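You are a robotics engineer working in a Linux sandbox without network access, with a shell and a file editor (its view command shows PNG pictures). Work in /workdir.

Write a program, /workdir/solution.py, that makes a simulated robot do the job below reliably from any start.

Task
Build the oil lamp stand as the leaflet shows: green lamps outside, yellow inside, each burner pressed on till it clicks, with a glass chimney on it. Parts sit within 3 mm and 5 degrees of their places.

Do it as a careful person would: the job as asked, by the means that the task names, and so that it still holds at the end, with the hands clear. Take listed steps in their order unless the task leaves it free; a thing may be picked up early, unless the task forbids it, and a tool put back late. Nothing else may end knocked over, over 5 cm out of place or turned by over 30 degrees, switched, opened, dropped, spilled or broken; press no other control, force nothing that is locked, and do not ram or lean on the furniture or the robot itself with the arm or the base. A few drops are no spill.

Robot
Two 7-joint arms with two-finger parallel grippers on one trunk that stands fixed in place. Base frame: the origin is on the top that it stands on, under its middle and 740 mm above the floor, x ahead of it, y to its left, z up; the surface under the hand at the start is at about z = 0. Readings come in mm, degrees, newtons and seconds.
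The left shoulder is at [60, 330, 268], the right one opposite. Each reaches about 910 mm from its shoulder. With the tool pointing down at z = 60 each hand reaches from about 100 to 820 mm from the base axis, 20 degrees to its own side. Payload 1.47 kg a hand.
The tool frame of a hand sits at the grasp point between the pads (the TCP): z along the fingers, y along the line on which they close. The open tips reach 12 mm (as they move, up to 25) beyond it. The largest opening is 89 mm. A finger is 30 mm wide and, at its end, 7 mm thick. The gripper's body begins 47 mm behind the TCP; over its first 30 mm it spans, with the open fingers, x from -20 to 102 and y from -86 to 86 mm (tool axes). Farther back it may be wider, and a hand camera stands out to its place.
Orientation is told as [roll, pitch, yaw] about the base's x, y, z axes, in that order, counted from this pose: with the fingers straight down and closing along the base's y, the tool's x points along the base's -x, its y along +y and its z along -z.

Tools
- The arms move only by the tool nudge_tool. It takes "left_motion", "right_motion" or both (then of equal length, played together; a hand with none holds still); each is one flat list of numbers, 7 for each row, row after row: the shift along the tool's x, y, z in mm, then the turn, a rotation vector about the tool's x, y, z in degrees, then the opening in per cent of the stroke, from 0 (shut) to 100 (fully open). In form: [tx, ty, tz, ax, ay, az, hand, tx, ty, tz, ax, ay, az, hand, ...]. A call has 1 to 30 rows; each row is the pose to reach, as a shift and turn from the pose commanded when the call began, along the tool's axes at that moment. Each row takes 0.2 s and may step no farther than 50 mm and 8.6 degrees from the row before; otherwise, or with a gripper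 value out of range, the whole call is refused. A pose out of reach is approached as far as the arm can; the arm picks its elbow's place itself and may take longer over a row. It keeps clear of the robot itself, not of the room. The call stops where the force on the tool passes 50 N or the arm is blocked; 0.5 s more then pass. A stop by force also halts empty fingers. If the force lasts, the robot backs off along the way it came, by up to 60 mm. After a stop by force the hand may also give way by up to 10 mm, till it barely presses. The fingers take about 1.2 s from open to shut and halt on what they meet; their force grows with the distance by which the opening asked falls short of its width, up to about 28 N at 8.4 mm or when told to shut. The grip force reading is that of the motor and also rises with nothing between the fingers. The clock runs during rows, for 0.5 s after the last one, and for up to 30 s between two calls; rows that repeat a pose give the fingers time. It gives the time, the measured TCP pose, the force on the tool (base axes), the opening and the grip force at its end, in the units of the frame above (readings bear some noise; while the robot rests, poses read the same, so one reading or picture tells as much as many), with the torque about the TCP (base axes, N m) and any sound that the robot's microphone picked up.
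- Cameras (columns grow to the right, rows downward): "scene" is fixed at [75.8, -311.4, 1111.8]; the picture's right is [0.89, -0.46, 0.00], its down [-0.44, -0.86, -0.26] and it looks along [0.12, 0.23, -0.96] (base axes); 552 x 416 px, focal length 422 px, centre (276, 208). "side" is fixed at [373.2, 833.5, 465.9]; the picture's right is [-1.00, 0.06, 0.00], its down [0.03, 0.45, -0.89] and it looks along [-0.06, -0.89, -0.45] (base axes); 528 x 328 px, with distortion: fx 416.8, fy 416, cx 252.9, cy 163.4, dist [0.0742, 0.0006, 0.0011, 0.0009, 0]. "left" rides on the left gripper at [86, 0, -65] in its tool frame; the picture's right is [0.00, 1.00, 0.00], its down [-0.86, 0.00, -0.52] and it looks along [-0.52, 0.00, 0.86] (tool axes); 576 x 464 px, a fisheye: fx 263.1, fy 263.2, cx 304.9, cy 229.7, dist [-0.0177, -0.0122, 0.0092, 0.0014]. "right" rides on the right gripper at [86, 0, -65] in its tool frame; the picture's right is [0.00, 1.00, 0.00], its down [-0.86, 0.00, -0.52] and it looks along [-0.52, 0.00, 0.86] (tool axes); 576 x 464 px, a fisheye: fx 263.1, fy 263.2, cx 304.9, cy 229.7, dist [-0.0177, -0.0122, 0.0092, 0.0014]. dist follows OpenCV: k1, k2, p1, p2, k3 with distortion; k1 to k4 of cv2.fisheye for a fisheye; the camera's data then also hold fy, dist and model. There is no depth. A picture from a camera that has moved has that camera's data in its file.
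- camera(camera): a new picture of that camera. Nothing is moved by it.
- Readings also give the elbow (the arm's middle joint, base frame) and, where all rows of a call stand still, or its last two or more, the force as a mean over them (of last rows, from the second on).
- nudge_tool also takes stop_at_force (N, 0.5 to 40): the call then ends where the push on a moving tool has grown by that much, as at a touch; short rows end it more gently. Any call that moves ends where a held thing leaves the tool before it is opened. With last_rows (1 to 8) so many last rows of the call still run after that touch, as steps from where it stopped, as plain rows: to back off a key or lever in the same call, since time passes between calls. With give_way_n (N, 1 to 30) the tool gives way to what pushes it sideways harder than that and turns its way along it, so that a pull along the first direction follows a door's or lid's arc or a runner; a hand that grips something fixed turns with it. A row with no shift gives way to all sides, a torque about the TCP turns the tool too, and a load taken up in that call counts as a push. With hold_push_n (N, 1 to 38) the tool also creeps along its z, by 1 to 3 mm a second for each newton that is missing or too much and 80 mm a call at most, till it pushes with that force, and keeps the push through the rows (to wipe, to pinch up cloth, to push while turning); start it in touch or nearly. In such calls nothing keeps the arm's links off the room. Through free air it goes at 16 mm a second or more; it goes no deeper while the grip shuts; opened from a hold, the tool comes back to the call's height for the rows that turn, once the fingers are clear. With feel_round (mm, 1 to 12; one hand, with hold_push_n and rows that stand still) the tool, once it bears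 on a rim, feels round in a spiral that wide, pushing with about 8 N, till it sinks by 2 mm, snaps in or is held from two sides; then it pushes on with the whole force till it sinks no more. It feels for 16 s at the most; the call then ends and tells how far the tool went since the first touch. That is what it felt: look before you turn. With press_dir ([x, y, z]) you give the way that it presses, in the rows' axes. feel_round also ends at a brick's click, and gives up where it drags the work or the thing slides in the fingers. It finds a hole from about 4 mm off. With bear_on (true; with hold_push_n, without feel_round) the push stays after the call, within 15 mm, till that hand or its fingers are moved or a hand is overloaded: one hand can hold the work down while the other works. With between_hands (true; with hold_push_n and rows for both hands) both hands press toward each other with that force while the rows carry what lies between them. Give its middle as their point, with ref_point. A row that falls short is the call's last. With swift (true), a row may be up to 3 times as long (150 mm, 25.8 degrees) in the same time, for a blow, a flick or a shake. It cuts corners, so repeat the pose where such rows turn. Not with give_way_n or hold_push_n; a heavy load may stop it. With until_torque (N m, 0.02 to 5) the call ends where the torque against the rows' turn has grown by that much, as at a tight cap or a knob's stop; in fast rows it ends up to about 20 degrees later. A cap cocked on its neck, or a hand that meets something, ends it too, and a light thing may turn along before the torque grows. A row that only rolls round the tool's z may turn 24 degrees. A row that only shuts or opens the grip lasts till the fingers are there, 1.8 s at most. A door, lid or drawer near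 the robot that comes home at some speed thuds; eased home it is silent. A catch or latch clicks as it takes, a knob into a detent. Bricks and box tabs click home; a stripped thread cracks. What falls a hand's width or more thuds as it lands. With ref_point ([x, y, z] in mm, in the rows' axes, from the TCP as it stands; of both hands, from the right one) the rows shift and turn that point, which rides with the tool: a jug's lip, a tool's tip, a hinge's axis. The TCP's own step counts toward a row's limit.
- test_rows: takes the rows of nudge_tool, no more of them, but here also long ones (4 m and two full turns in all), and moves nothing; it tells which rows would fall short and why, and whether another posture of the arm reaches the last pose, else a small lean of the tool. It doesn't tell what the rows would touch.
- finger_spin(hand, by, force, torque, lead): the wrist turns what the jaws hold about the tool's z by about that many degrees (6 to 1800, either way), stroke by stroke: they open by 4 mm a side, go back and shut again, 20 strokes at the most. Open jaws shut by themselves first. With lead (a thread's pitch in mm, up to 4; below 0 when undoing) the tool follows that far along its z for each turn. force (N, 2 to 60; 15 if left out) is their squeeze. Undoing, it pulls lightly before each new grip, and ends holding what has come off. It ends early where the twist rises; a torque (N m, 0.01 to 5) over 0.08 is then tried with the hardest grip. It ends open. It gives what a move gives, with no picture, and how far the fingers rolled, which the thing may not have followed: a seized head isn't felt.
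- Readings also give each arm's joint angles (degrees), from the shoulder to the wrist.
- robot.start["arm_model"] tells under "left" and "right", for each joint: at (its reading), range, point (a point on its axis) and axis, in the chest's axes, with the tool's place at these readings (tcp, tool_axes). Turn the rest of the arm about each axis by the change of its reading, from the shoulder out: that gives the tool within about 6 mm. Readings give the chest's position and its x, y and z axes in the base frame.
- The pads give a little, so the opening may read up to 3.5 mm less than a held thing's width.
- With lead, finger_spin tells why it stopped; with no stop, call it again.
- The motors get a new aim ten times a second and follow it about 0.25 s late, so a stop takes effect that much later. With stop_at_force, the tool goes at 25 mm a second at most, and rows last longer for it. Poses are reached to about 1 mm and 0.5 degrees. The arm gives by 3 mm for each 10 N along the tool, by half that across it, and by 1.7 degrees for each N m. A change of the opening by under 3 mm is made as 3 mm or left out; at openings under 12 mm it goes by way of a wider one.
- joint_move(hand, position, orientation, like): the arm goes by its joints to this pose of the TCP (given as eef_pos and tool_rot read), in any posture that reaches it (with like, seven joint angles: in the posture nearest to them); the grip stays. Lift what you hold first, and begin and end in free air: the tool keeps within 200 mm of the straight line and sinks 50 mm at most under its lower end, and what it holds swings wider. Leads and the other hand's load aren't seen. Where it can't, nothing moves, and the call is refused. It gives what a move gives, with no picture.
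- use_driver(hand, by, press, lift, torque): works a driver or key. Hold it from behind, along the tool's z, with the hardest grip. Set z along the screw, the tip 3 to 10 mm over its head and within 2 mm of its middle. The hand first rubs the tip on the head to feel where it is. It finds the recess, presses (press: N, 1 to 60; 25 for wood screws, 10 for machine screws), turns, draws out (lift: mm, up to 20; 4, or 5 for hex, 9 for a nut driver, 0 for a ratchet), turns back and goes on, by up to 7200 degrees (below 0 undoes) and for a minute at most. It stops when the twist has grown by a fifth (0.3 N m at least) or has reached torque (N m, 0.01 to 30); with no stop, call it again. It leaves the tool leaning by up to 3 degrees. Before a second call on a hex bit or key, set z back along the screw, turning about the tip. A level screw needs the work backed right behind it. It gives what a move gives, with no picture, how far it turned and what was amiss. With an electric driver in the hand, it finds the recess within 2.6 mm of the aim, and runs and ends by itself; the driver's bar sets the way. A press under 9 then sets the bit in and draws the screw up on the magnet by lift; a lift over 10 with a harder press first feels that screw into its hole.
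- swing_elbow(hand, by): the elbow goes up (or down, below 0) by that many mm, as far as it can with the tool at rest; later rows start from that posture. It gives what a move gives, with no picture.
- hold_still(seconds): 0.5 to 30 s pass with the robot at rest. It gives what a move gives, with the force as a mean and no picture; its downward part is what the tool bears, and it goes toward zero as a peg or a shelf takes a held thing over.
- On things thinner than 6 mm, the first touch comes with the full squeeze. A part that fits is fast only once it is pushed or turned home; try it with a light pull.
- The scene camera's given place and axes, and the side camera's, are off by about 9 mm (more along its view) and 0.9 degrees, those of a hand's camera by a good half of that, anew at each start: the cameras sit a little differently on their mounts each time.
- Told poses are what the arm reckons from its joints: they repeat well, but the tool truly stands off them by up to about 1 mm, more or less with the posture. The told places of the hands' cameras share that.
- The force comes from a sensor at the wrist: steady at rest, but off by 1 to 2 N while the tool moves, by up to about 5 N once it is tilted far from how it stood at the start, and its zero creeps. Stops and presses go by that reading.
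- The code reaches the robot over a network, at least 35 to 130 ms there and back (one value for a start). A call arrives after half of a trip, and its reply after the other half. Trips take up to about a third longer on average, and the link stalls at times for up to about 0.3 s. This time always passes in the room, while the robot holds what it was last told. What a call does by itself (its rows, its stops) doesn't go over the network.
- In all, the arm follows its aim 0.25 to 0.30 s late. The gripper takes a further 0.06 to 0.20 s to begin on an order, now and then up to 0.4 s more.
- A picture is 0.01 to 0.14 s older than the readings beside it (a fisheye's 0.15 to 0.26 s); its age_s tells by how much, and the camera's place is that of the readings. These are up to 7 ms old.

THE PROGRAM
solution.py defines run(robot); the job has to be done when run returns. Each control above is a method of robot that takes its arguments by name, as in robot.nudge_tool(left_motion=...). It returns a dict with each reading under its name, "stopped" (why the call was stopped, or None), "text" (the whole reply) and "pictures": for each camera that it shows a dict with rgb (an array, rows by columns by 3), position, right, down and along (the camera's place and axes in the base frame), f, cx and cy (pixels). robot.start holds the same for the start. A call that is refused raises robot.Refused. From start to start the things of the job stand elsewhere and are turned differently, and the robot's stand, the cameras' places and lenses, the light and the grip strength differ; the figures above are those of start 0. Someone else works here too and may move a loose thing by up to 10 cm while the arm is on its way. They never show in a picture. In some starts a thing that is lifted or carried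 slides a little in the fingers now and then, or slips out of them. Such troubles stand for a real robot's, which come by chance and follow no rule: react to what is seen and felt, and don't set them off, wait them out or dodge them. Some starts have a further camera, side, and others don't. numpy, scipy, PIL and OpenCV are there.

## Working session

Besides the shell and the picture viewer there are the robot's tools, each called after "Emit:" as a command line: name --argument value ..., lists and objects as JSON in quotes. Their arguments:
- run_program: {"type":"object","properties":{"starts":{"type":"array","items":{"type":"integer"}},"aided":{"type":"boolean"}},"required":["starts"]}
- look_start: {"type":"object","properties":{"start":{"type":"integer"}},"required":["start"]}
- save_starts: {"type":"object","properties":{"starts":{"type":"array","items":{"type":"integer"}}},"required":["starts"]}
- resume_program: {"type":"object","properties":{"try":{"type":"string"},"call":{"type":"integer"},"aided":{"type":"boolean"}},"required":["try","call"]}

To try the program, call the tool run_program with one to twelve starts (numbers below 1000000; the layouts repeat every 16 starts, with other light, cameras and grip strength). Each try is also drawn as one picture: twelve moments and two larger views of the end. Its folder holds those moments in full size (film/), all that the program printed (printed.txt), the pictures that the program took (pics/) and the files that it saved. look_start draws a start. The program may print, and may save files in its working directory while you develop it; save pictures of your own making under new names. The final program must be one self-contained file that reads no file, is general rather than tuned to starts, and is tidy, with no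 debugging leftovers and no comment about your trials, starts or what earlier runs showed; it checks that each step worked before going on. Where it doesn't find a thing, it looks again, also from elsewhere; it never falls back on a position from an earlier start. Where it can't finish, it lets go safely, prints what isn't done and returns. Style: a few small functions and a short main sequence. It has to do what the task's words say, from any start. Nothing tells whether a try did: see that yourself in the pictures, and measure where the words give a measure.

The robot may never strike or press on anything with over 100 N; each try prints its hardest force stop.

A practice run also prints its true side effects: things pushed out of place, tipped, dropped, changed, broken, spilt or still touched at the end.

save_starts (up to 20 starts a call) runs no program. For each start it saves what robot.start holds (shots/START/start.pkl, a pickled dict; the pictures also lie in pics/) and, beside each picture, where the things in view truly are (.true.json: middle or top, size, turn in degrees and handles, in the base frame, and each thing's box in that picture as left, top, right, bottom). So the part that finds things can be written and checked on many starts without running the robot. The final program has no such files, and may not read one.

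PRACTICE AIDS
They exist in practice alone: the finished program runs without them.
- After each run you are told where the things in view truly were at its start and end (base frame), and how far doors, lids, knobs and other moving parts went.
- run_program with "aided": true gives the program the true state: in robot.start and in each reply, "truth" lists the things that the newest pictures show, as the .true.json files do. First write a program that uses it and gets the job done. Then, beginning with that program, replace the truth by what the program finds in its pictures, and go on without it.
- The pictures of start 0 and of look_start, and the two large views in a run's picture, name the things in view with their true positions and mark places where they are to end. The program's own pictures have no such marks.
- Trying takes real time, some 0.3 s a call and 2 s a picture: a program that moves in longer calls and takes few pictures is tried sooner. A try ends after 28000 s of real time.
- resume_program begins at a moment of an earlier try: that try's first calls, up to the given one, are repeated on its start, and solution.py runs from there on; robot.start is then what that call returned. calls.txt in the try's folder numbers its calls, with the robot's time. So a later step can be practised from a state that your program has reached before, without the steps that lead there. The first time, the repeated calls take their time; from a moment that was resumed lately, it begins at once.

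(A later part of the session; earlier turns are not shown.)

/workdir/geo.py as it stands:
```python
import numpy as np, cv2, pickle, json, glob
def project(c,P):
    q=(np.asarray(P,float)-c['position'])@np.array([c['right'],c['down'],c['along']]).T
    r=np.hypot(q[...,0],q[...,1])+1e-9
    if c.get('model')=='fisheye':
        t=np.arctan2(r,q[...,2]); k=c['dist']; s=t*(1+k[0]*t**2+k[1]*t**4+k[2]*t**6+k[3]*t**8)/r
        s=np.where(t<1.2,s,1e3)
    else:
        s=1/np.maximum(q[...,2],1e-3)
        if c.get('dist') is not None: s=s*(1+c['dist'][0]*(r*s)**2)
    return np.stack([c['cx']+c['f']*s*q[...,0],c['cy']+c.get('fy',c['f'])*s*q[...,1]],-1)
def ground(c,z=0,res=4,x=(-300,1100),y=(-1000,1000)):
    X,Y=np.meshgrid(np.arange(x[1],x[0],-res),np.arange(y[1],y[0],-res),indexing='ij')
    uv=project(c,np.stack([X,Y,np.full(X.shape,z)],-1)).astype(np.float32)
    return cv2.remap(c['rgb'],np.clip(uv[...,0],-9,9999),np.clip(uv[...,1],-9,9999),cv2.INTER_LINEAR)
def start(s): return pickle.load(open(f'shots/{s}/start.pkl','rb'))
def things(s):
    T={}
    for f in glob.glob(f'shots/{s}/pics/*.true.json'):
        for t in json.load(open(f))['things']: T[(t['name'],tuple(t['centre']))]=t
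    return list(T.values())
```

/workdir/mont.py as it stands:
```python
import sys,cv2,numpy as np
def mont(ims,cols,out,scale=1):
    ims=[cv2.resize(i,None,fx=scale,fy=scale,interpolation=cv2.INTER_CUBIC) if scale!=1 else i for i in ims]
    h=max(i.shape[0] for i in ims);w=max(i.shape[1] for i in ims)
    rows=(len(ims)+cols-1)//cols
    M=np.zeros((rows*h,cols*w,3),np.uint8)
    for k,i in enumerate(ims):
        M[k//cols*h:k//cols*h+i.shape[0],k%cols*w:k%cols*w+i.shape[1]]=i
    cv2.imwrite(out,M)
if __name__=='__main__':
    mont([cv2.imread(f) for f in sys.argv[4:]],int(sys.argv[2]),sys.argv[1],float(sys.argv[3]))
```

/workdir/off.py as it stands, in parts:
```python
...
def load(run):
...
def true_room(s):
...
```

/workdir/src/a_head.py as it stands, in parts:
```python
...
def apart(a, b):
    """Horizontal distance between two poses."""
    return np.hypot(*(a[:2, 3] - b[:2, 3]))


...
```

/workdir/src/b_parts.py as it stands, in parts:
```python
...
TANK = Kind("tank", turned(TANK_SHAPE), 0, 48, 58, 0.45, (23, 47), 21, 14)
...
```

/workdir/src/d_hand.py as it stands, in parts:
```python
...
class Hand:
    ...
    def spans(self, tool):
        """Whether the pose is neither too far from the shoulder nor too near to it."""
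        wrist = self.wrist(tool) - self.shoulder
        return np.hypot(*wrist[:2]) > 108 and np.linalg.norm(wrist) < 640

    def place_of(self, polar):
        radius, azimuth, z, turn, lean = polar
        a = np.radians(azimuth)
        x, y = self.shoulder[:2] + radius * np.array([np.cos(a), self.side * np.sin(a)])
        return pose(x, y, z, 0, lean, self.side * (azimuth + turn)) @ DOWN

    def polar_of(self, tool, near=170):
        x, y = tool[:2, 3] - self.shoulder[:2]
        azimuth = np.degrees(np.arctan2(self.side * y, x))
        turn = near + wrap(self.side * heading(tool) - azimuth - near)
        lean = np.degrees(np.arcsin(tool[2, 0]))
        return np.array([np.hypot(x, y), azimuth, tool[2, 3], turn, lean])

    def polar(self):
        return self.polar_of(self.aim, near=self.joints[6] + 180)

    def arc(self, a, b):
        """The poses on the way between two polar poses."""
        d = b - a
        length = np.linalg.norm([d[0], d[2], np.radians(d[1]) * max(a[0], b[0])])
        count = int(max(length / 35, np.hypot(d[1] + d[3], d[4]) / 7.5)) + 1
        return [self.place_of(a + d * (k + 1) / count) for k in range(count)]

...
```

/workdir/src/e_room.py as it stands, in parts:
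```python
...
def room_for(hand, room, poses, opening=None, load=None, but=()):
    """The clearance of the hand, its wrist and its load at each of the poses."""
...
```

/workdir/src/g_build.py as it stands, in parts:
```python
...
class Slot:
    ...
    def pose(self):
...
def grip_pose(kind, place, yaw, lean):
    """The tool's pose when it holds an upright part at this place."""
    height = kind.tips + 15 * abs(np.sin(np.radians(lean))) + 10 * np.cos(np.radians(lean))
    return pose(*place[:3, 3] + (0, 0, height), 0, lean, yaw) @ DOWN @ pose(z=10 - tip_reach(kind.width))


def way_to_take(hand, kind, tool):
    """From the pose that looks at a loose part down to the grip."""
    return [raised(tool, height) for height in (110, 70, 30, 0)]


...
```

```bash
cd /workdir && cat src/g_build.py dbg_log.py off.py pr.sh
```

```text
# ---------------------------------------------------------------- planning a move

LEANS = (0, 15, -15, 30, -30)
Plan = namedtuple("Plan", "cost hand lean take_yaw put_yaw")


class Slot:
    """A place for a part: on one support, across two, or with none on the bare table."""

    def __init__(self, kind, supports, offset, colour=None):
        self.kind, self.supports, self.offset, self.colour = kind, supports, offset, colour

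    def pose(self):
        if not self.supports:
            return self.offset
        seats = [support.pose @ self.offset for support in self.supports]
        if len(seats) == 1:
            return pose(*seats[0][:3, 3])
        a, b = (seat[:3, 3] for seat in seats)
        return pose(*(a + b) / 2, yaw=np.degrees(np.arctan2(b[1] - a[1], b[0] - a[0])))


def grip_pose(kind, place, yaw, lean):
    """The tool's pose when it holds an upright part at this place."""
    height = kind.tips + 15 * abs(np.sin(np.radians(lean))) + 10 * np.cos(np.radians(lean))
    return pose(*place[:3, 3] + (0, 0, height), 0, lean, yaw) @ DOWN @ pose(z=10 - tip_reach(kind.width))


def way_to_take(hand, kind, tool):
    """From the pose that looks at a loose part down to the grip."""
    return [raised(tool, height) for height in (110, 70, 30, 0)]


def way_to_put(hand, kind, tool):
    """From the pose that looks past the held part at its seat down to the seat."""
    polar = hand.polar_of(tool)
    if kind is RAIL:
        lookout = polar + (0, 0, 150, 90 if polar[3] < 170 else -90, 0)
        return [hand.place_of(lookout), *hand.arc(lookout, polar + (0, 0, 150, 0, 0))[2::3], raised(tool, 60), tool]
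    above = raised(tool, kind.height + 25)
    return [pose(*-40 * unit(tool[:2, 0])) @ above, above, raised(tool, 30), tool]


def best_yaw(hand, room, kind, place, lean, way, margin, but, banned):
    """The (cost, yaw) of the roomiest way to hold a part at this place, or None."""
    found = []
    for yaw in heading(place) + np.arange(0, 360, 180 if kind.length else 15):
        poses = way(hand, kind, grip_pose(kind, place, yaw, lean))
        turn = hand.polar_of(poses[-1])[3]
        if 5 < turn < 335 and all(map(hand.spans, poses)) and not any(
                name == hand.name and np.linalg.norm(difference(tool, poses[-1])) < 25 for name, tool in banned):
            gap = room_for(hand, room, poses, kind.width + 2 * margin, but=but).min()
            if gap > 3:
                found.append((60 / min(gap, 30) + abs(turn - 110) / 200, yaw))
    return min(found, default=None)


def plan(room, thing, slot, hands):
    """The best way for one of the hands to take the thing and put it in the slot, or None."""
    plans = []
    for lean, hand in itertools.product(LEANS, hands):
        cost = abs(lean) / 3 + (apart(thing.pose, pose(*hand.shoulder)) + apart(slot.pose(), pose(*hand.shoulder))) / 500
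        if plans and cost + 4 > min(p.cost for p in plans):
            continue
        take = best_yaw(hand, room, thing.kind, thing.pose, lean, way_to_take, 10, [thing], room.banned)
        put = take and best_yaw(hand, room, thing.kind, slot.pose(), lean, way_to_put, 5,
                                [thing, *slot.supports], room.banned)
        if put:
            plans.append(Plan(cost + take[0] + put[0], hand, lean, take[1], put[1]))
    return min(plans, key=lambda p: p.cost, default=None)


# ---------------------------------------------------------------- taking and putting

def locate(thing, view, spread, slide):
    """Where a near view shows the thing; it must be about where it is expected."""
    seen = Thing(thing.kind, thing.pose)
    fit([seen], [view], spread, slide)
    print('    see', thing.kind.name, difference(thing.pose, seen.pose).round(1), round(likeness(seen, [view]), 2), TRUE(seen), CALL())  #dbg
    if likeness(seen, [view]) < 0.8 * thing.kind.faintest:
        raise Trouble(f"the {thing.kind.name} is not where it was")
    return seen.pose


def arrive(hand, room, poses):
    """Travels to the first pose and makes sure that the arm can go on through the others."""
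    travel(hand, room, hand.polar_of(poses[0]))
    if not hand.reaches(poses):
        room.banned.append((hand.name, poses[-1]))
        raise OutOfReach(f"the {hand.name} hand can't get there that way")


def seen_in_hand(hand, view, slide):
    """The held part's pose in the tool frame, as a picture shows it."""
    return inv(view.tool) @ locate(Thing(hand.held.kind, view.tool @ hand.grip), view, IN_HAND, slide)


def take(hand, room, thing, yaw, lean):
    kind = thing.kind
    hand.opening = kind.width + 20
    arrive(hand, room, way_to_take(hand, kind, grip_pose(kind, thing.pose, yaw, lean)))
    hand.jaws(kind.width + 20)
    thing.pose = locate(thing, hand.look(), ON_TABLE, 12)
    if kind.length:
        yaw += wrap(heading(thing.pose) - yaw, 180)
    tool = grip_pose(kind, thing.pose, yaw, lean)
    hand.glide(raised(tool, 70))
    if hand.play(hand.line(tool, 10) + [tool], stop_at_force=8):
        raise Trouble(f"something is in the way of the {kind.name}")
    hand.jaws(0)
    print('    grip', hand.width, hand.force, CALL())  #dbg
    if abs(hand.width - kind.width) > 4:
        raise Trouble(f"the {kind.name} is not in the {hand.name} hand")
    room.loose.remove(thing)
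    hand.held, hand.grip = thing, inv(hand.pose) @ pose(*thing.pose[:3, 3], yaw=heading(hand.pose))
    hand.grip[1, 3] = 0
    hand.first_seen = seen_in_hand(hand, hand.look(), 3)
    hand.glide(raised(tool, 110), 20)


def aim_at(hand, room, slot, yaw):
    """One look tells whether the part has slid in the fingers and where its seat is; gives the tool's pose there."""
    thing, view = hand.held, hand.look()
    now_seen = seen_in_hand(hand, view, 8)
    print('    slid', difference(hand.first_seen, now_seen).round(1))  #dbg
    if np.linalg.norm(difference(hand.first_seen, now_seen) * (1, 1, 1, 0.4, 0.4, 0.4)) > 1.2:
        hand.grip, hand.first_seen = now_seen @ inv(hand.first_seen) @ hand.grip, now_seen
    view.hide(view.tool @ hand.grip, thing.blocks(), 6)
    for support in slot.supports:
        support.pose = locate(support, view, ON_STAND, 8)
    place = slot.pose()
    if thing.kind.length:
        yaw += wrap(heading(place) - yaw, 180)
    return pose(*place[:3, 3], yaw=yaw) @ inv(hand.grip)


def push(hand, force, rows, **how):
    """Pushes straight down; unless told otherwise the hand gives way sideways, so the stand is not shoved."""
    hand.play([hand.aim] * rows, hold_push_n=force, press_dir=(-hand.aim[2, :3]).tolist(), **how or {"give_way_n": 1})


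def lower(hand, kind, tool):
    """Lowers the part till it bears; gives how far it has stayed above its seat."""
    def gap():
        return hand.pose[2, 3] - tool[2, 3]

    hand.glide(raised(tool, kind.depth + 6), 15)
    hand.play(hand.line(raised(tool, -4), 3), stop_at_force=3)
    print('    touch', difference(tool, hand.pose).round(1), hand.force, CALL())  #dbg
    if gap() > 1.5:
        push(hand, 7, 6 + int(gap() / 2))
        print('    push', difference(tool, hand.pose).round(1), hand.force, CALL())  #dbg
    if gap() > 3:
        push(hand, 8, 5, feel_round=4)
        print('    felt', difference(tool, hand.pose).round(1), hand.force, CALL())  #dbg
    return gap()


def let_go(hand, rise):
    hand.jaws(hand.held.kind.width + 10)
    hand.held = None
    hand.glide(raised(hand.aim, rise), 20)


def click(hand, burner):
    """Presses on the burner's rim with both finger tips, harder and harder, till it clicks."""
    rim = pose(*burner.pose[:3, 3] + (0, 0, BURNER.rim[1]), yaw=heading(hand.aim)) @ DOWN @ pose(z=-tip_reach(33))
    hand.glide(raised(rim, 20))
    hand.jaws(33)
    hand.glide(raised(rim, 3), 10)
    for force in (10, 20, 29, 38, 38):
        push(hand, force, 7)
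        print('    press', force, difference(rim, hand.pose).round(1), hand.force, CALL())  #dbg
        clicked = "snap" in hand.text or "click" in hand.text
        if clicked:
            break
    hand.opening = BURNER.width + 10
    hand.play(hand.line(raised(hand.aim, 60), 10))
    return clicked


def put(hand, room, slot, yaw, lean):
    thing, kind = hand.held, hand.held.kind
    arrive(hand, room, way_to_put(hand, kind, grip_pose(kind, slot.pose(), yaw, lean)))
    tool = aim_at(hand, room, slot, yaw)
    hand.glide(raised(tool, hand.aim[2, 3] - tool[2, 3]))
    if lower(hand, kind, tool) > 3:
        raise Trouble(f"the {kind.name} doesn't go onto its seat")
    thing.pose = pose(*(hand.pose @ hand.grip)[:2, 3], slot.pose()[2, 3], yaw=heading(tool))
    let_go(hand, 35 if kind is BURNER else kind.height + 45)
    (room.built if slot.supports else room.loose).append(thing)
    if kind is BURNER and not click(hand, thing):
        raise Trouble("the burner doesn't click")
    locate(thing, hand.look(), (2, 2, 2, 2, 2, 0.5), 5)


def fill(room, slot):
    """Brings the first fitting part that can be handled, counted from the left, to the slot."""
    parts = [thing for thing in room.loose if thing.kind is slot.kind and thing.colour == slot.colour]
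    for thing in sorted(parts, key=lambda thing: -thing.pose[1, 3]):
        move = plan(room, thing, slot, room.hands)
        if move:
            print(thing.kind.name, thing.pose[:2, 3].round(), '->', slot.pose()[:3, 3].round(), move.hand.name, move.lean, round(move.cost, 1), round(move.take_yaw), round(move.put_yaw), CALL())  #dbg
            for hand in room.hands:
                if hand is not move.hand:
                    park(hand, room)
            take(move.hand, room, thing, move.take_yaw, move.lean)
            put(move.hand, room, slot, move.put_yaw, move.lean)
            return thing
    raise Trouble(f"no {slot.kind.name} can be brought to its place")


def build(room):
    def each(slots):
        return [fill(room, slot) for slot in slots]

    pegs = sorted(room.built[1:], key=lambda peg: -peg.pose[1, 3])
    posts = each(Slot(POST, [peg], pose()) for peg in pegs)
    rail = fill(room, Slot(RAIL, posts, pose(z=62)))
    holes = sorted(HOLES, key=lambda x: -x * rail.pose[1, 0])
    tanks = each(Slot(TANK, [rail], pose(x, 0, 2), "green" if abs(x) > 80 else "yellow") for x in holes)
    burners = each(Slot(BURNER, [tank], pose(z=51.5)) for tank in tanks)
    each(Slot(CHIMNEY, [burner], pose(z=11)) for burner in burners)


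def run(robot):
    hands = [Hand(robot, name) for name in ("left", "right")]
    pictures = robot.start["pictures"]
    room = Room(hands, find_leaflet([View(pictures["scene"])] + [View(pictures[hand.name], hand) for hand in hands]))
    views = survey(room)
    for hand in hands:
        calibrate(hand, room, views)
    build(room)
    for hand in hands:
        park(hand, room)


import pickle as _pickle, traceback as _tb
np.set_printoptions(suppress=True,linewidth=200)
_N={'stand foot':'foot','bamboo rail':'rail','bamboo post':'post','lamp tank':'tank','wick burner':'burner','lamp chimney':'chimney'}
class _Rec:
    def __init__(s, robot): s._r=robot; s.start=robot.start; s.Refused=robot.Refused; s.log=[('start',{},robot.start)]; s.n=0; s.last=dict(robot.start)
    def __getattr__(s, k):
        f=getattr(s._r,k)
        def g(**kw):
            try: rep=f(**kw)
            except s.Refused as e: print('   REFUSED',k,str(e)[:200]); raise
            s.n+=1; s.log.append((k,kw,rep)); s.last.update(rep)
            if k=='test_rows':
                if 'fall short' in rep['text']: print('   [%d]'%s.n,rep['text'][:200])
            else:
                extra=[l[:160] for l in rep['text'].split('\n') if not l.startswith(('left_','right_','chest','clock','left j','right j','stops so far','taken')) and 'as much as was asked' not in l]
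                if extra: print('   [%d]'%s.n,k,extra)
            return rep
        return g
def CALL(): return '[%d t=%.0f]'%(REC.n,REC.last['clock'])
def TRUE(thing):
    T=REC.last.get('truth') or []
    if isinstance(T,dict): T=T.get('things',[])
    c=moved(thing.pose,(0,0,29.5 if thing.kind is FOOT else thing.kind.height/2))
    T=[t for t in T if _N.get(t['name'])==thing.kind.name]
    if not T: return ''
    t=min(T,key=lambda t:np.linalg.norm(c-t['centre'])); return 'err%s tilt %s'%((c-t['centre']).round(1),t.get('tilt'))
_run=run
def run(robot):
    global REC
    REC=r=_Rec(robot)
    try: _run(r)
    except Exception: print(_tb.format_exc()[-700:])
    finally:
        _pickle.dump(r.log,open('log.pkl','wb'))
        for _ in range(30): print(' '*60)
import pickle,glob,sys,time,json
import geo
from mont import mont
exec(''.join(open(f).read() for f in sorted(glob.glob('src/*.py'))))
np.set_printoptions(suppress=True,linewidth=170)
class Rb: pass
def load(run):
    L=pickle.load(open(glob.glob(f'runs/{run}*/log.pkl')[0],'rb')); r=Rb(); r.start=L[0][2]
    H={n:Hand(r,n) for n in('left','right')}; V=[]
    for i,l in enumerate(L):
        if 'left_eef_pos' in l[2]:
            for h in H.values(): h.read(l[2])
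        if l[0]=='camera' and l[1]['camera'] in H:
            n=l[1]['camera']; v=View(l[2]['pictures'][n],H[n]); v.i=i; V.append(v)
    return L,list(H.values()),V
def draw(thing,view,scale=3,pad=12):
    s=Sighting(thing,view); uv=s.uv
    lo=np.clip(uv.min(0)-pad,0,[575,463]).astype(int); hi=np.clip(uv.max(0)+pad,0,[575,463]).astype(int)
    im=cv2.resize(view.picture['rgb'][lo[1]:hi[1],lo[0]:hi[0],::-1],None,fx=scale,fy=scale,interpolation=cv2.INTER_CUBIC)
    for p in (uv-lo+.5)*scale-.5: cv2.circle(im,tuple(np.round(p*16).astype(int)),12,(0,0,255),-1,cv2.LINE_AA,4)
    return im
NAMES={'stand foot':'foot','bamboo rail':'rail','bamboo post':'post','lamp tank':'tank','wick burner':'burner','lamp chimney':'chimney'}
def TRUE(t): return ''
def CALL(): return ''
def leaflet(L,H):
    r=Rb(); r.start=L[0][2]; hs=[Hand(r,n) for n in('left','right')]; P=r.start['pictures']
    return find_leaflet([View(P['scene'])]+[View(P[h.name],h) for h in hs])
def true_room(s):
    st=geo.start(s); r=Rb(); r.start=st; H=[Hand(r,n) for n in('left','right')]
    room=Room(H,leaflet([(0,0,st)],H)); K={k.name:k for k in(FOOT,RAIL,POST,TANK,BURNER,CHIMNEY)}
    for t in geo.things(s):
        th=Thing(K[NAMES[t['name']]],pose(*t['centre'][:2],yaw=t['yaw'] if t['size'][0]>200 else 0))
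        if th.kind is FOOT: room.built=[th]+[Thing(PEG,th.pose@pose(x,0,FOOT_TOP)) for x in PEGS]
        else: room.loose.append(th)
    return room
#!/bin/bash
# pr.sh N : terse print of the last N runs
cd /workdir
for d in $(ls -d runs/* | tail -${1:-1}); do echo "== $d"; grep -v '^ *$' $d/printed.txt | sed -E 's/-0\. /0 /g; s/-0\.\]/0]/g; s/\. / /g; s/\.\]/]/g; s/ +/ /g; s/\[ /[/g; s/ \]/]/g; s/ tilt 0//; s/ t=[0-9]+//' | cut -c1-${2:-330}; done
```

```bash
cd /workdir && ./pr.sh 1 && cat geo.py t8.py && ls runs shots v | head -120
```

```text
== runs/017_start7
 rail [201.7 -104.7] 75.9 0.96 err[-0.3 -0.7 0] [array([0.76, 3.01, 11.33, 0.13, 0.09, 0.52]), array([-1.48, 0.86, 2.43, 0.25, 0.45, 0.16])]
 foot [366.8 -124] 88.4 0.74 err[-1.2 -1 -0.5]
tay 620 -431 0.80, tay 231 334 0.76, tag 496 298 0.74, tag 284 -442 0.73, bu 478 -638 0.73, bu 488 -446 0.69, bu 184 165 0.66, po 406 264 0.65, po 485 -169 0.64, bu 88 122 0.59, ch 294 -531 0.50, ch 493 142 0.45, ch 326 211 0.42, ch 226 -369 0.38, mount [-0.18 2.88 10.96 0.09 0.21 0.54] [92]
 mount [-1.67 0.61 2.27 0.19 0.45 0.13] [109]
post [406 263] -> [372 48 28] left 0 5.8 60 75 [112]
 see post [1.3 0.3 0 0 0 0] 0.75 err[0 -0.4 -0.5] [119]
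 grip 34.3 [0 -0.2 0.4] [122]
 see post [-0.1 0.2 0.2 0 0 0] 0.68 err[-0.2 -0.3 -0.3] [124]
 see post [0 0.2 0.1 0 0 0] 0.67 err[-0.3 0 0.2] [130]
 slid [0.1 0 -0.1 0 0 0]
 see peg [0.4 -0.7 0 0 0 0] 0.92 [130]
 touch [0 0.4 -0.2 -0.1 -0.1 0.2] [-0.4 -0.2 0.6] [133]
 see post [-0.1 0.1 -0.4 0 -0.1 0] 0.74 err[-0.2 -0.7 -0.9] [137]
post [485 -169] -> [362 -296 28] right 0 5.7 270 255 [137]
 see post [0.1 -0.1 0 0 0 0] 0.73 err[-0.7 -0.1 -0.5] [147]
 grip 34.1 [-0.3 0 0.4] [150]
 see post [-0.1 0.2 -0.2 0 0.3 0] 0.62 err[0.3 -0.3 -0.7] [152]
 see post [0 0.1 -0.3 0 0.3 0] 0.69 err[-0.4 -0.2 -0.4] [158]
 slid [0.1 -0.1 -0.1 0 -0.1 0]
 see peg [0.6 -0.6 0 0 0 0] 0.92 [158]
 touch [0.1 0.1 0.1 -0.2 0 -0.1] [-0.5 -0.1 0.8] [161]
 see post [0.4 -0.4 -0.7 0 -0.1 0] 0.73 err[-0.6 -0.5 -1.2] [165]
rail [201 -105] -> [367 -123 90] right 0 5.6 256 -92 [165]
 see rail [0.1 -0.5 0 0 0 0] 0.98 err[0 -0.6 0] [171]
 grip 55.9 [-1 -0.8 2.1] [174]
 see rail [0.2 0.2 -0.1 0 0 -0.1] 0.97 err[0.2 -1 -0.1] [176]
 see rail [0.4 0.2 -0.1 0 0 0] 0.89 err[-1 -0.2 0.2] [182]
 slid [0.2 0 -0.1 0 0 0]
 see post [-0.2 0.8 0 0 0 0] 0.55 err[-1 -0.5 -0.5] [182]
 see post [-0.4 -0.2 0 0 0 0] 0.6 err[-0.3 0.1 -0.5] [182]
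 touch [-0.2 0 0 -0.2 0 0.2] [-0.3 -0.2 -1.6] [185]
 see rail [-0.5 0.1 0 0.2 0.1 -0.3] 0.93 err[0 -0.9 0] [189]
tank [495 298] -> [370 -6 92] left 0 5.9 105 90 [189]
 see tank [1.7 1.3 0 0 0 0] 0.75 err[0.1 0.2 0] [199]
 grip 48.1 [-0.2 0.1 0.5] [202]
 see tank [-0.4 0.1 0.6 0 -0.3 0] 0.65 err[0.4 -0.3 0.6] [204]
 see tank [0.3 0.1 0.3 0 -0.7 0] 0.71 err[-0.4 0.1 0.3] [210]
 slid [0.7 0 -0.2 0 -0.4 0]
 see rail [-0.1 0.2 0 0 0 -0.3] 0.96 err[0.1 -1.3 0] [210]
 touch [0 0.5 -11.5 0.1 0 -0.1] [-0.2 -0.1 -0.4] [213]
 push [0.1 0.3 -0.3 -0.2 0 0.2] [-0.6 -0.2 6.6] [214]
 see tank [-0.3 -0.2 0.4 0 -0.2 0] 0.78 err[0.2 -0.9 0.4] [218]
tank [230 333] -> [368 -84 92] right 0 6.2 330 285 [218]
^^^^^^^^^^^^
 File "solution.py", line 830, in take
 arrive(hand, room, way_to_take(hand, kind, grip_pose(kind, thing.pose, yaw, lean)))
 ~~~~~~^^^^^^^^^^^^^^^^^^^^^^^^^^^^^^^^^^^^^^^^^^^^^^^^^^^^^^^^^^^^^^^^^^^^^^^^^^^^^
 File "solution.py", line 816, in arrive
 travel(hand, room, hand.polar_of(poses[0]))
 ~~~~~~^^^^^^^^^^^^^^^^^^^^^^^^^^^^^^^^^^^^^
 File "solution.py", line 524, in travel
 start, up, over, goal = route(hand, room, np.array(goal, float))
 ~~~~~^^^^^^^^^^^^^^^^^^^^^^^^^^^^^^^^^^^
 File "solution.py", line 519, in route
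 raise Trouble(f"no clear way for the {hand.name} hand")
<run_path>.Trouble: no clear way for the right hand
import numpy as np, cv2, pickle, json, glob
def project(c,P):
    q=(np.asarray(P,float)-c['position'])@np.array([c['right'],c['down'],c['along']]).T
    r=np.hypot(q[...,0],q[...,1])+1e-9
    if c.get('model')=='fisheye':
        t=np.arctan2(r,q[...,2]); k=c['dist']; s=t*(1+k[0]*t**2+k[1]*t**4+k[2]*t**6+k[3]*t**8)/r
        s=np.where(t<1.2,s,1e3)
    else:
        s=1/np.maximum(q[...,2],1e-3)
        if c.get('dist') is not None: s=s*(1+c['dist'][0]*(r*s)**2)
    return np.stack([c['cx']+c['f']*s*q[...,0],c['cy']+c.get('fy',c['f'])*s*q[...,1]],-1)
def ground(c,z=0,res=4,x=(-300,1100),y=(-1000,1000)):
    X,Y=np.meshgrid(np.arange(x[1],x[0],-res),np.arange(y[1],y[0],-res),indexing='ij')
    uv=project(c,np.stack([X,Y,np.full(X.shape,z)],-1)).astype(np.float32)
    return cv2.remap(c['rgb'],np.clip(uv[...,0],-9,9999),np.clip(uv[...,1],-9,9999),cv2.INTER_LINEAR)
def start(s): return pickle.load(open(f'shots/{s}/start.pkl','rb'))
def things(s):
    T={}
    for f in glob.glob(f'shots/{s}/pics/*.true.json'):
        for t in json.load(open(f))['things']: T[(t['name'],tuple(t['centre']))]=t
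    return list(T.values())
from off import *
import off
for s in map(int,sys.argv[1:]):
    room=true_room(s); out=[]; t=time.time()
    def fill(room,slot):
        parts=[x for x in room.loose if x.kind is slot.kind]
        for k,th in enumerate(sorted(parts,key=lambda x:-x.pose[1,3])):
            m=plan(room,th,slot,room.hands)
            if m: break
        else: th=sorted(parts,key=lambda x:-x.pose[1,3])[0]
        out.append(f"{th.kind.name[:2]}{'*'*k}:{m.hand.name[0]}{m.lean or ''}({m.cost:.0f})" if m else f"{th.kind.name}{th.pose[:2,3]}->{slot.pose()[:2,3].round()}NONE")
        room.loose.remove(th); th.pose=slot.pose(); room.built.append(th); return th
    off.fill=fill; off.build(room); print(s,' '.join(out),round(time.time()-t))
runs:
002_start1
003_start1
004_start4
005_start4
006_start0
006_start4
007_start16
008_start8
009_start8
010_start8
011_start8
012_start8
013_start8
014_start8
015_start8
016_start8
017_start7

shots:
0
1
10
11
12
13
14
15
2
3
4
5
6
7
8
9

v:
a.png
b.png
c.png
o1.txt
o2.txt
```

View /workdir/start0/pics/000_scene.png

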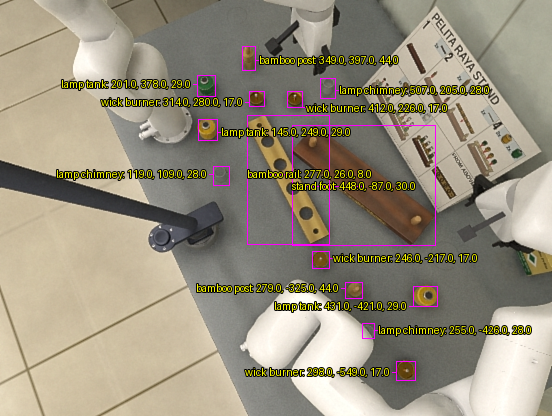

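```bash
cd /workdir && cat > t11.py <<'EOF'
from off import *
L,H,V=load('017')
room=true_room(7); room.hands=H
for h in H: h.aim=h.pose; print(h.name,h.polar().round())
h=H[1]
th=min(room.loose,key=lambda t:apart(t.pose,pose(230,333)))
poses=way_to_take(h,TANK,grip_pose(TANK,th.pose,330,0))
goal=h.polar_of(poses[0]); print(goal, room_for(h,room,poses,68,but=[th]))
start=h.polar()
for rise, widest in itertools.product((0, 70), (700, 560, 400, 260)):
    height = min(max(start[2], goal[2]) + rise, 400)
    stops = [start] + [np.array([np.clip(q[0], 230, widest), q[1], height, *q[3:]]) for q in (start, goal)] + [goal]
    print(rise,widest,[h.spans(h.place_of(q)) for q in stops[1:3]],[room_for(h,room,h.arc(a,b)).round() for a,b in zip(stops,stops[1:])])
EOF
python3 t11.py; nproc; free -g
```

```text
left [230.  60. 340.  90.   0.]
right [230.  60. 340.  90.  -0.]
[686.63381798 -75.57922687 153.68624109 105.57922687  -0.        ] [31.9607238 31.9607238 31.9607238 31.9607238]
0 700 [np.True_, np.False_] [array([102.]), array([111., 120., 130., 139., 148., 158., 167., 176., 185., 195., 204., 213., 222., 232., 241., 237., 234., 234., 234., 224., 215., 207., 200., 194., 188., 184., 180.,
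       178., 177., 178., 179., 182., 186., 192., 199., 207., 217., 228., 234., 234., 234., 219., 192., 164., 135., 107.,  80.,  66.,  66.]), array([35., 32., 32., 32., 32., 32.])]
0 560 [np.True_, np.True_] [array([102.]), array([110., 118., 127., 135., 143., 151., 159., 167., 176., 184., 192., 200., 208., 217., 225., 233., 234., 234., 234., 234., 234., 234., 234., 234., 234., 234., 234.,
       234., 234., 234., 234., 234., 234., 216., 185., 154., 122.,  89.,  66.,  66.]), array([40., 13.,  5.,  5., 10., 19., 32.])]
0 400 [np.True_, np.True_] [array([102.]), array([108., 114., 120., 126., 132., 138., 144., 150., 156., 162., 168., 174., 180., 186., 192., 198., 204., 210., 216., 222., 228., 210., 201., 194., 170., 147., 125.,
       104.]), array([120., 101.,  75.,  51.,  31.,  17.,   9.,   4.,  13.,  32.])]
0 260 [np.True_, np.True_] [array([102.]), array([103., 105., 107., 108., 110., 111., 113., 114., 116., 118., 119., 121., 123., 124., 126., 107.,  71.,  38.]), array([ 35.,  45.,  65.,  90., 111., 114.,  86.,  60.,  37.,  19.,  10.,   4.,  12.,  32.])]
70 700 [np.True_, np.False_] [array([102., 113.]), array([113., 120., 130., 139., 148., 158., 167., 176., 185., 195., 204., 213., 222., 232., 241., 250., 260., 262., 250., 238., 227., 218., 210., 203., 197., 191., 187.,
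       185., 184., 184., 186., 190., 195., 202., 211., 222., 234., 248., 264., 274., 247., 219., 192., 164., 135., 126., 126., 113.,  88.]), array([82., 64., 34., 32., 32., 32., 32., 32.])]
70 560 [np.True_, np.True_] [array([102., 113.]), array([113., 118., 127., 135., 143., 151., 159., 167., 176., 184., 192., 200., 208., 217., 225., 233., 241., 249., 258., 262., 258., 255., 254., 254., 257., 262., 269.,
       278., 289., 294., 291., 276., 247., 216., 185., 154., 126., 126., 126., 111.]), array([95., 64., 34.,  4.,  6., 12., 21., 32.])]
70 400 [np.True_, np.True_] [array([102., 113.]), array([113., 114., 120., 126., 132., 138., 144., 150., 156., 162., 168., 174., 180., 186., 192., 198., 204., 210., 216., 222., 229., 235., 217., 194., 170., 147., 125.,
       104.]), array([119., 105.,  82.,  60.,  40.,  23.,  14.,   7.,   5.,  15.,  32.])]
70 260 [np.True_, np.True_] [array([102., 113.]), array([113., 113., 113., 113., 113., 113., 113., 114., 116., 118., 119., 121., 123., 124., 126., 107.,  71.,  38.]), array([ 34.,  43.,  61.,  83., 106., 121.,  99.,  74.,  50.,  30.,  16.,   9.,   4.,  13.,  32.])]
2
               total        used        free      shared  buff/cache   available
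Mem:               3           0           3           0           0           3
Swap:              0           0           0
```

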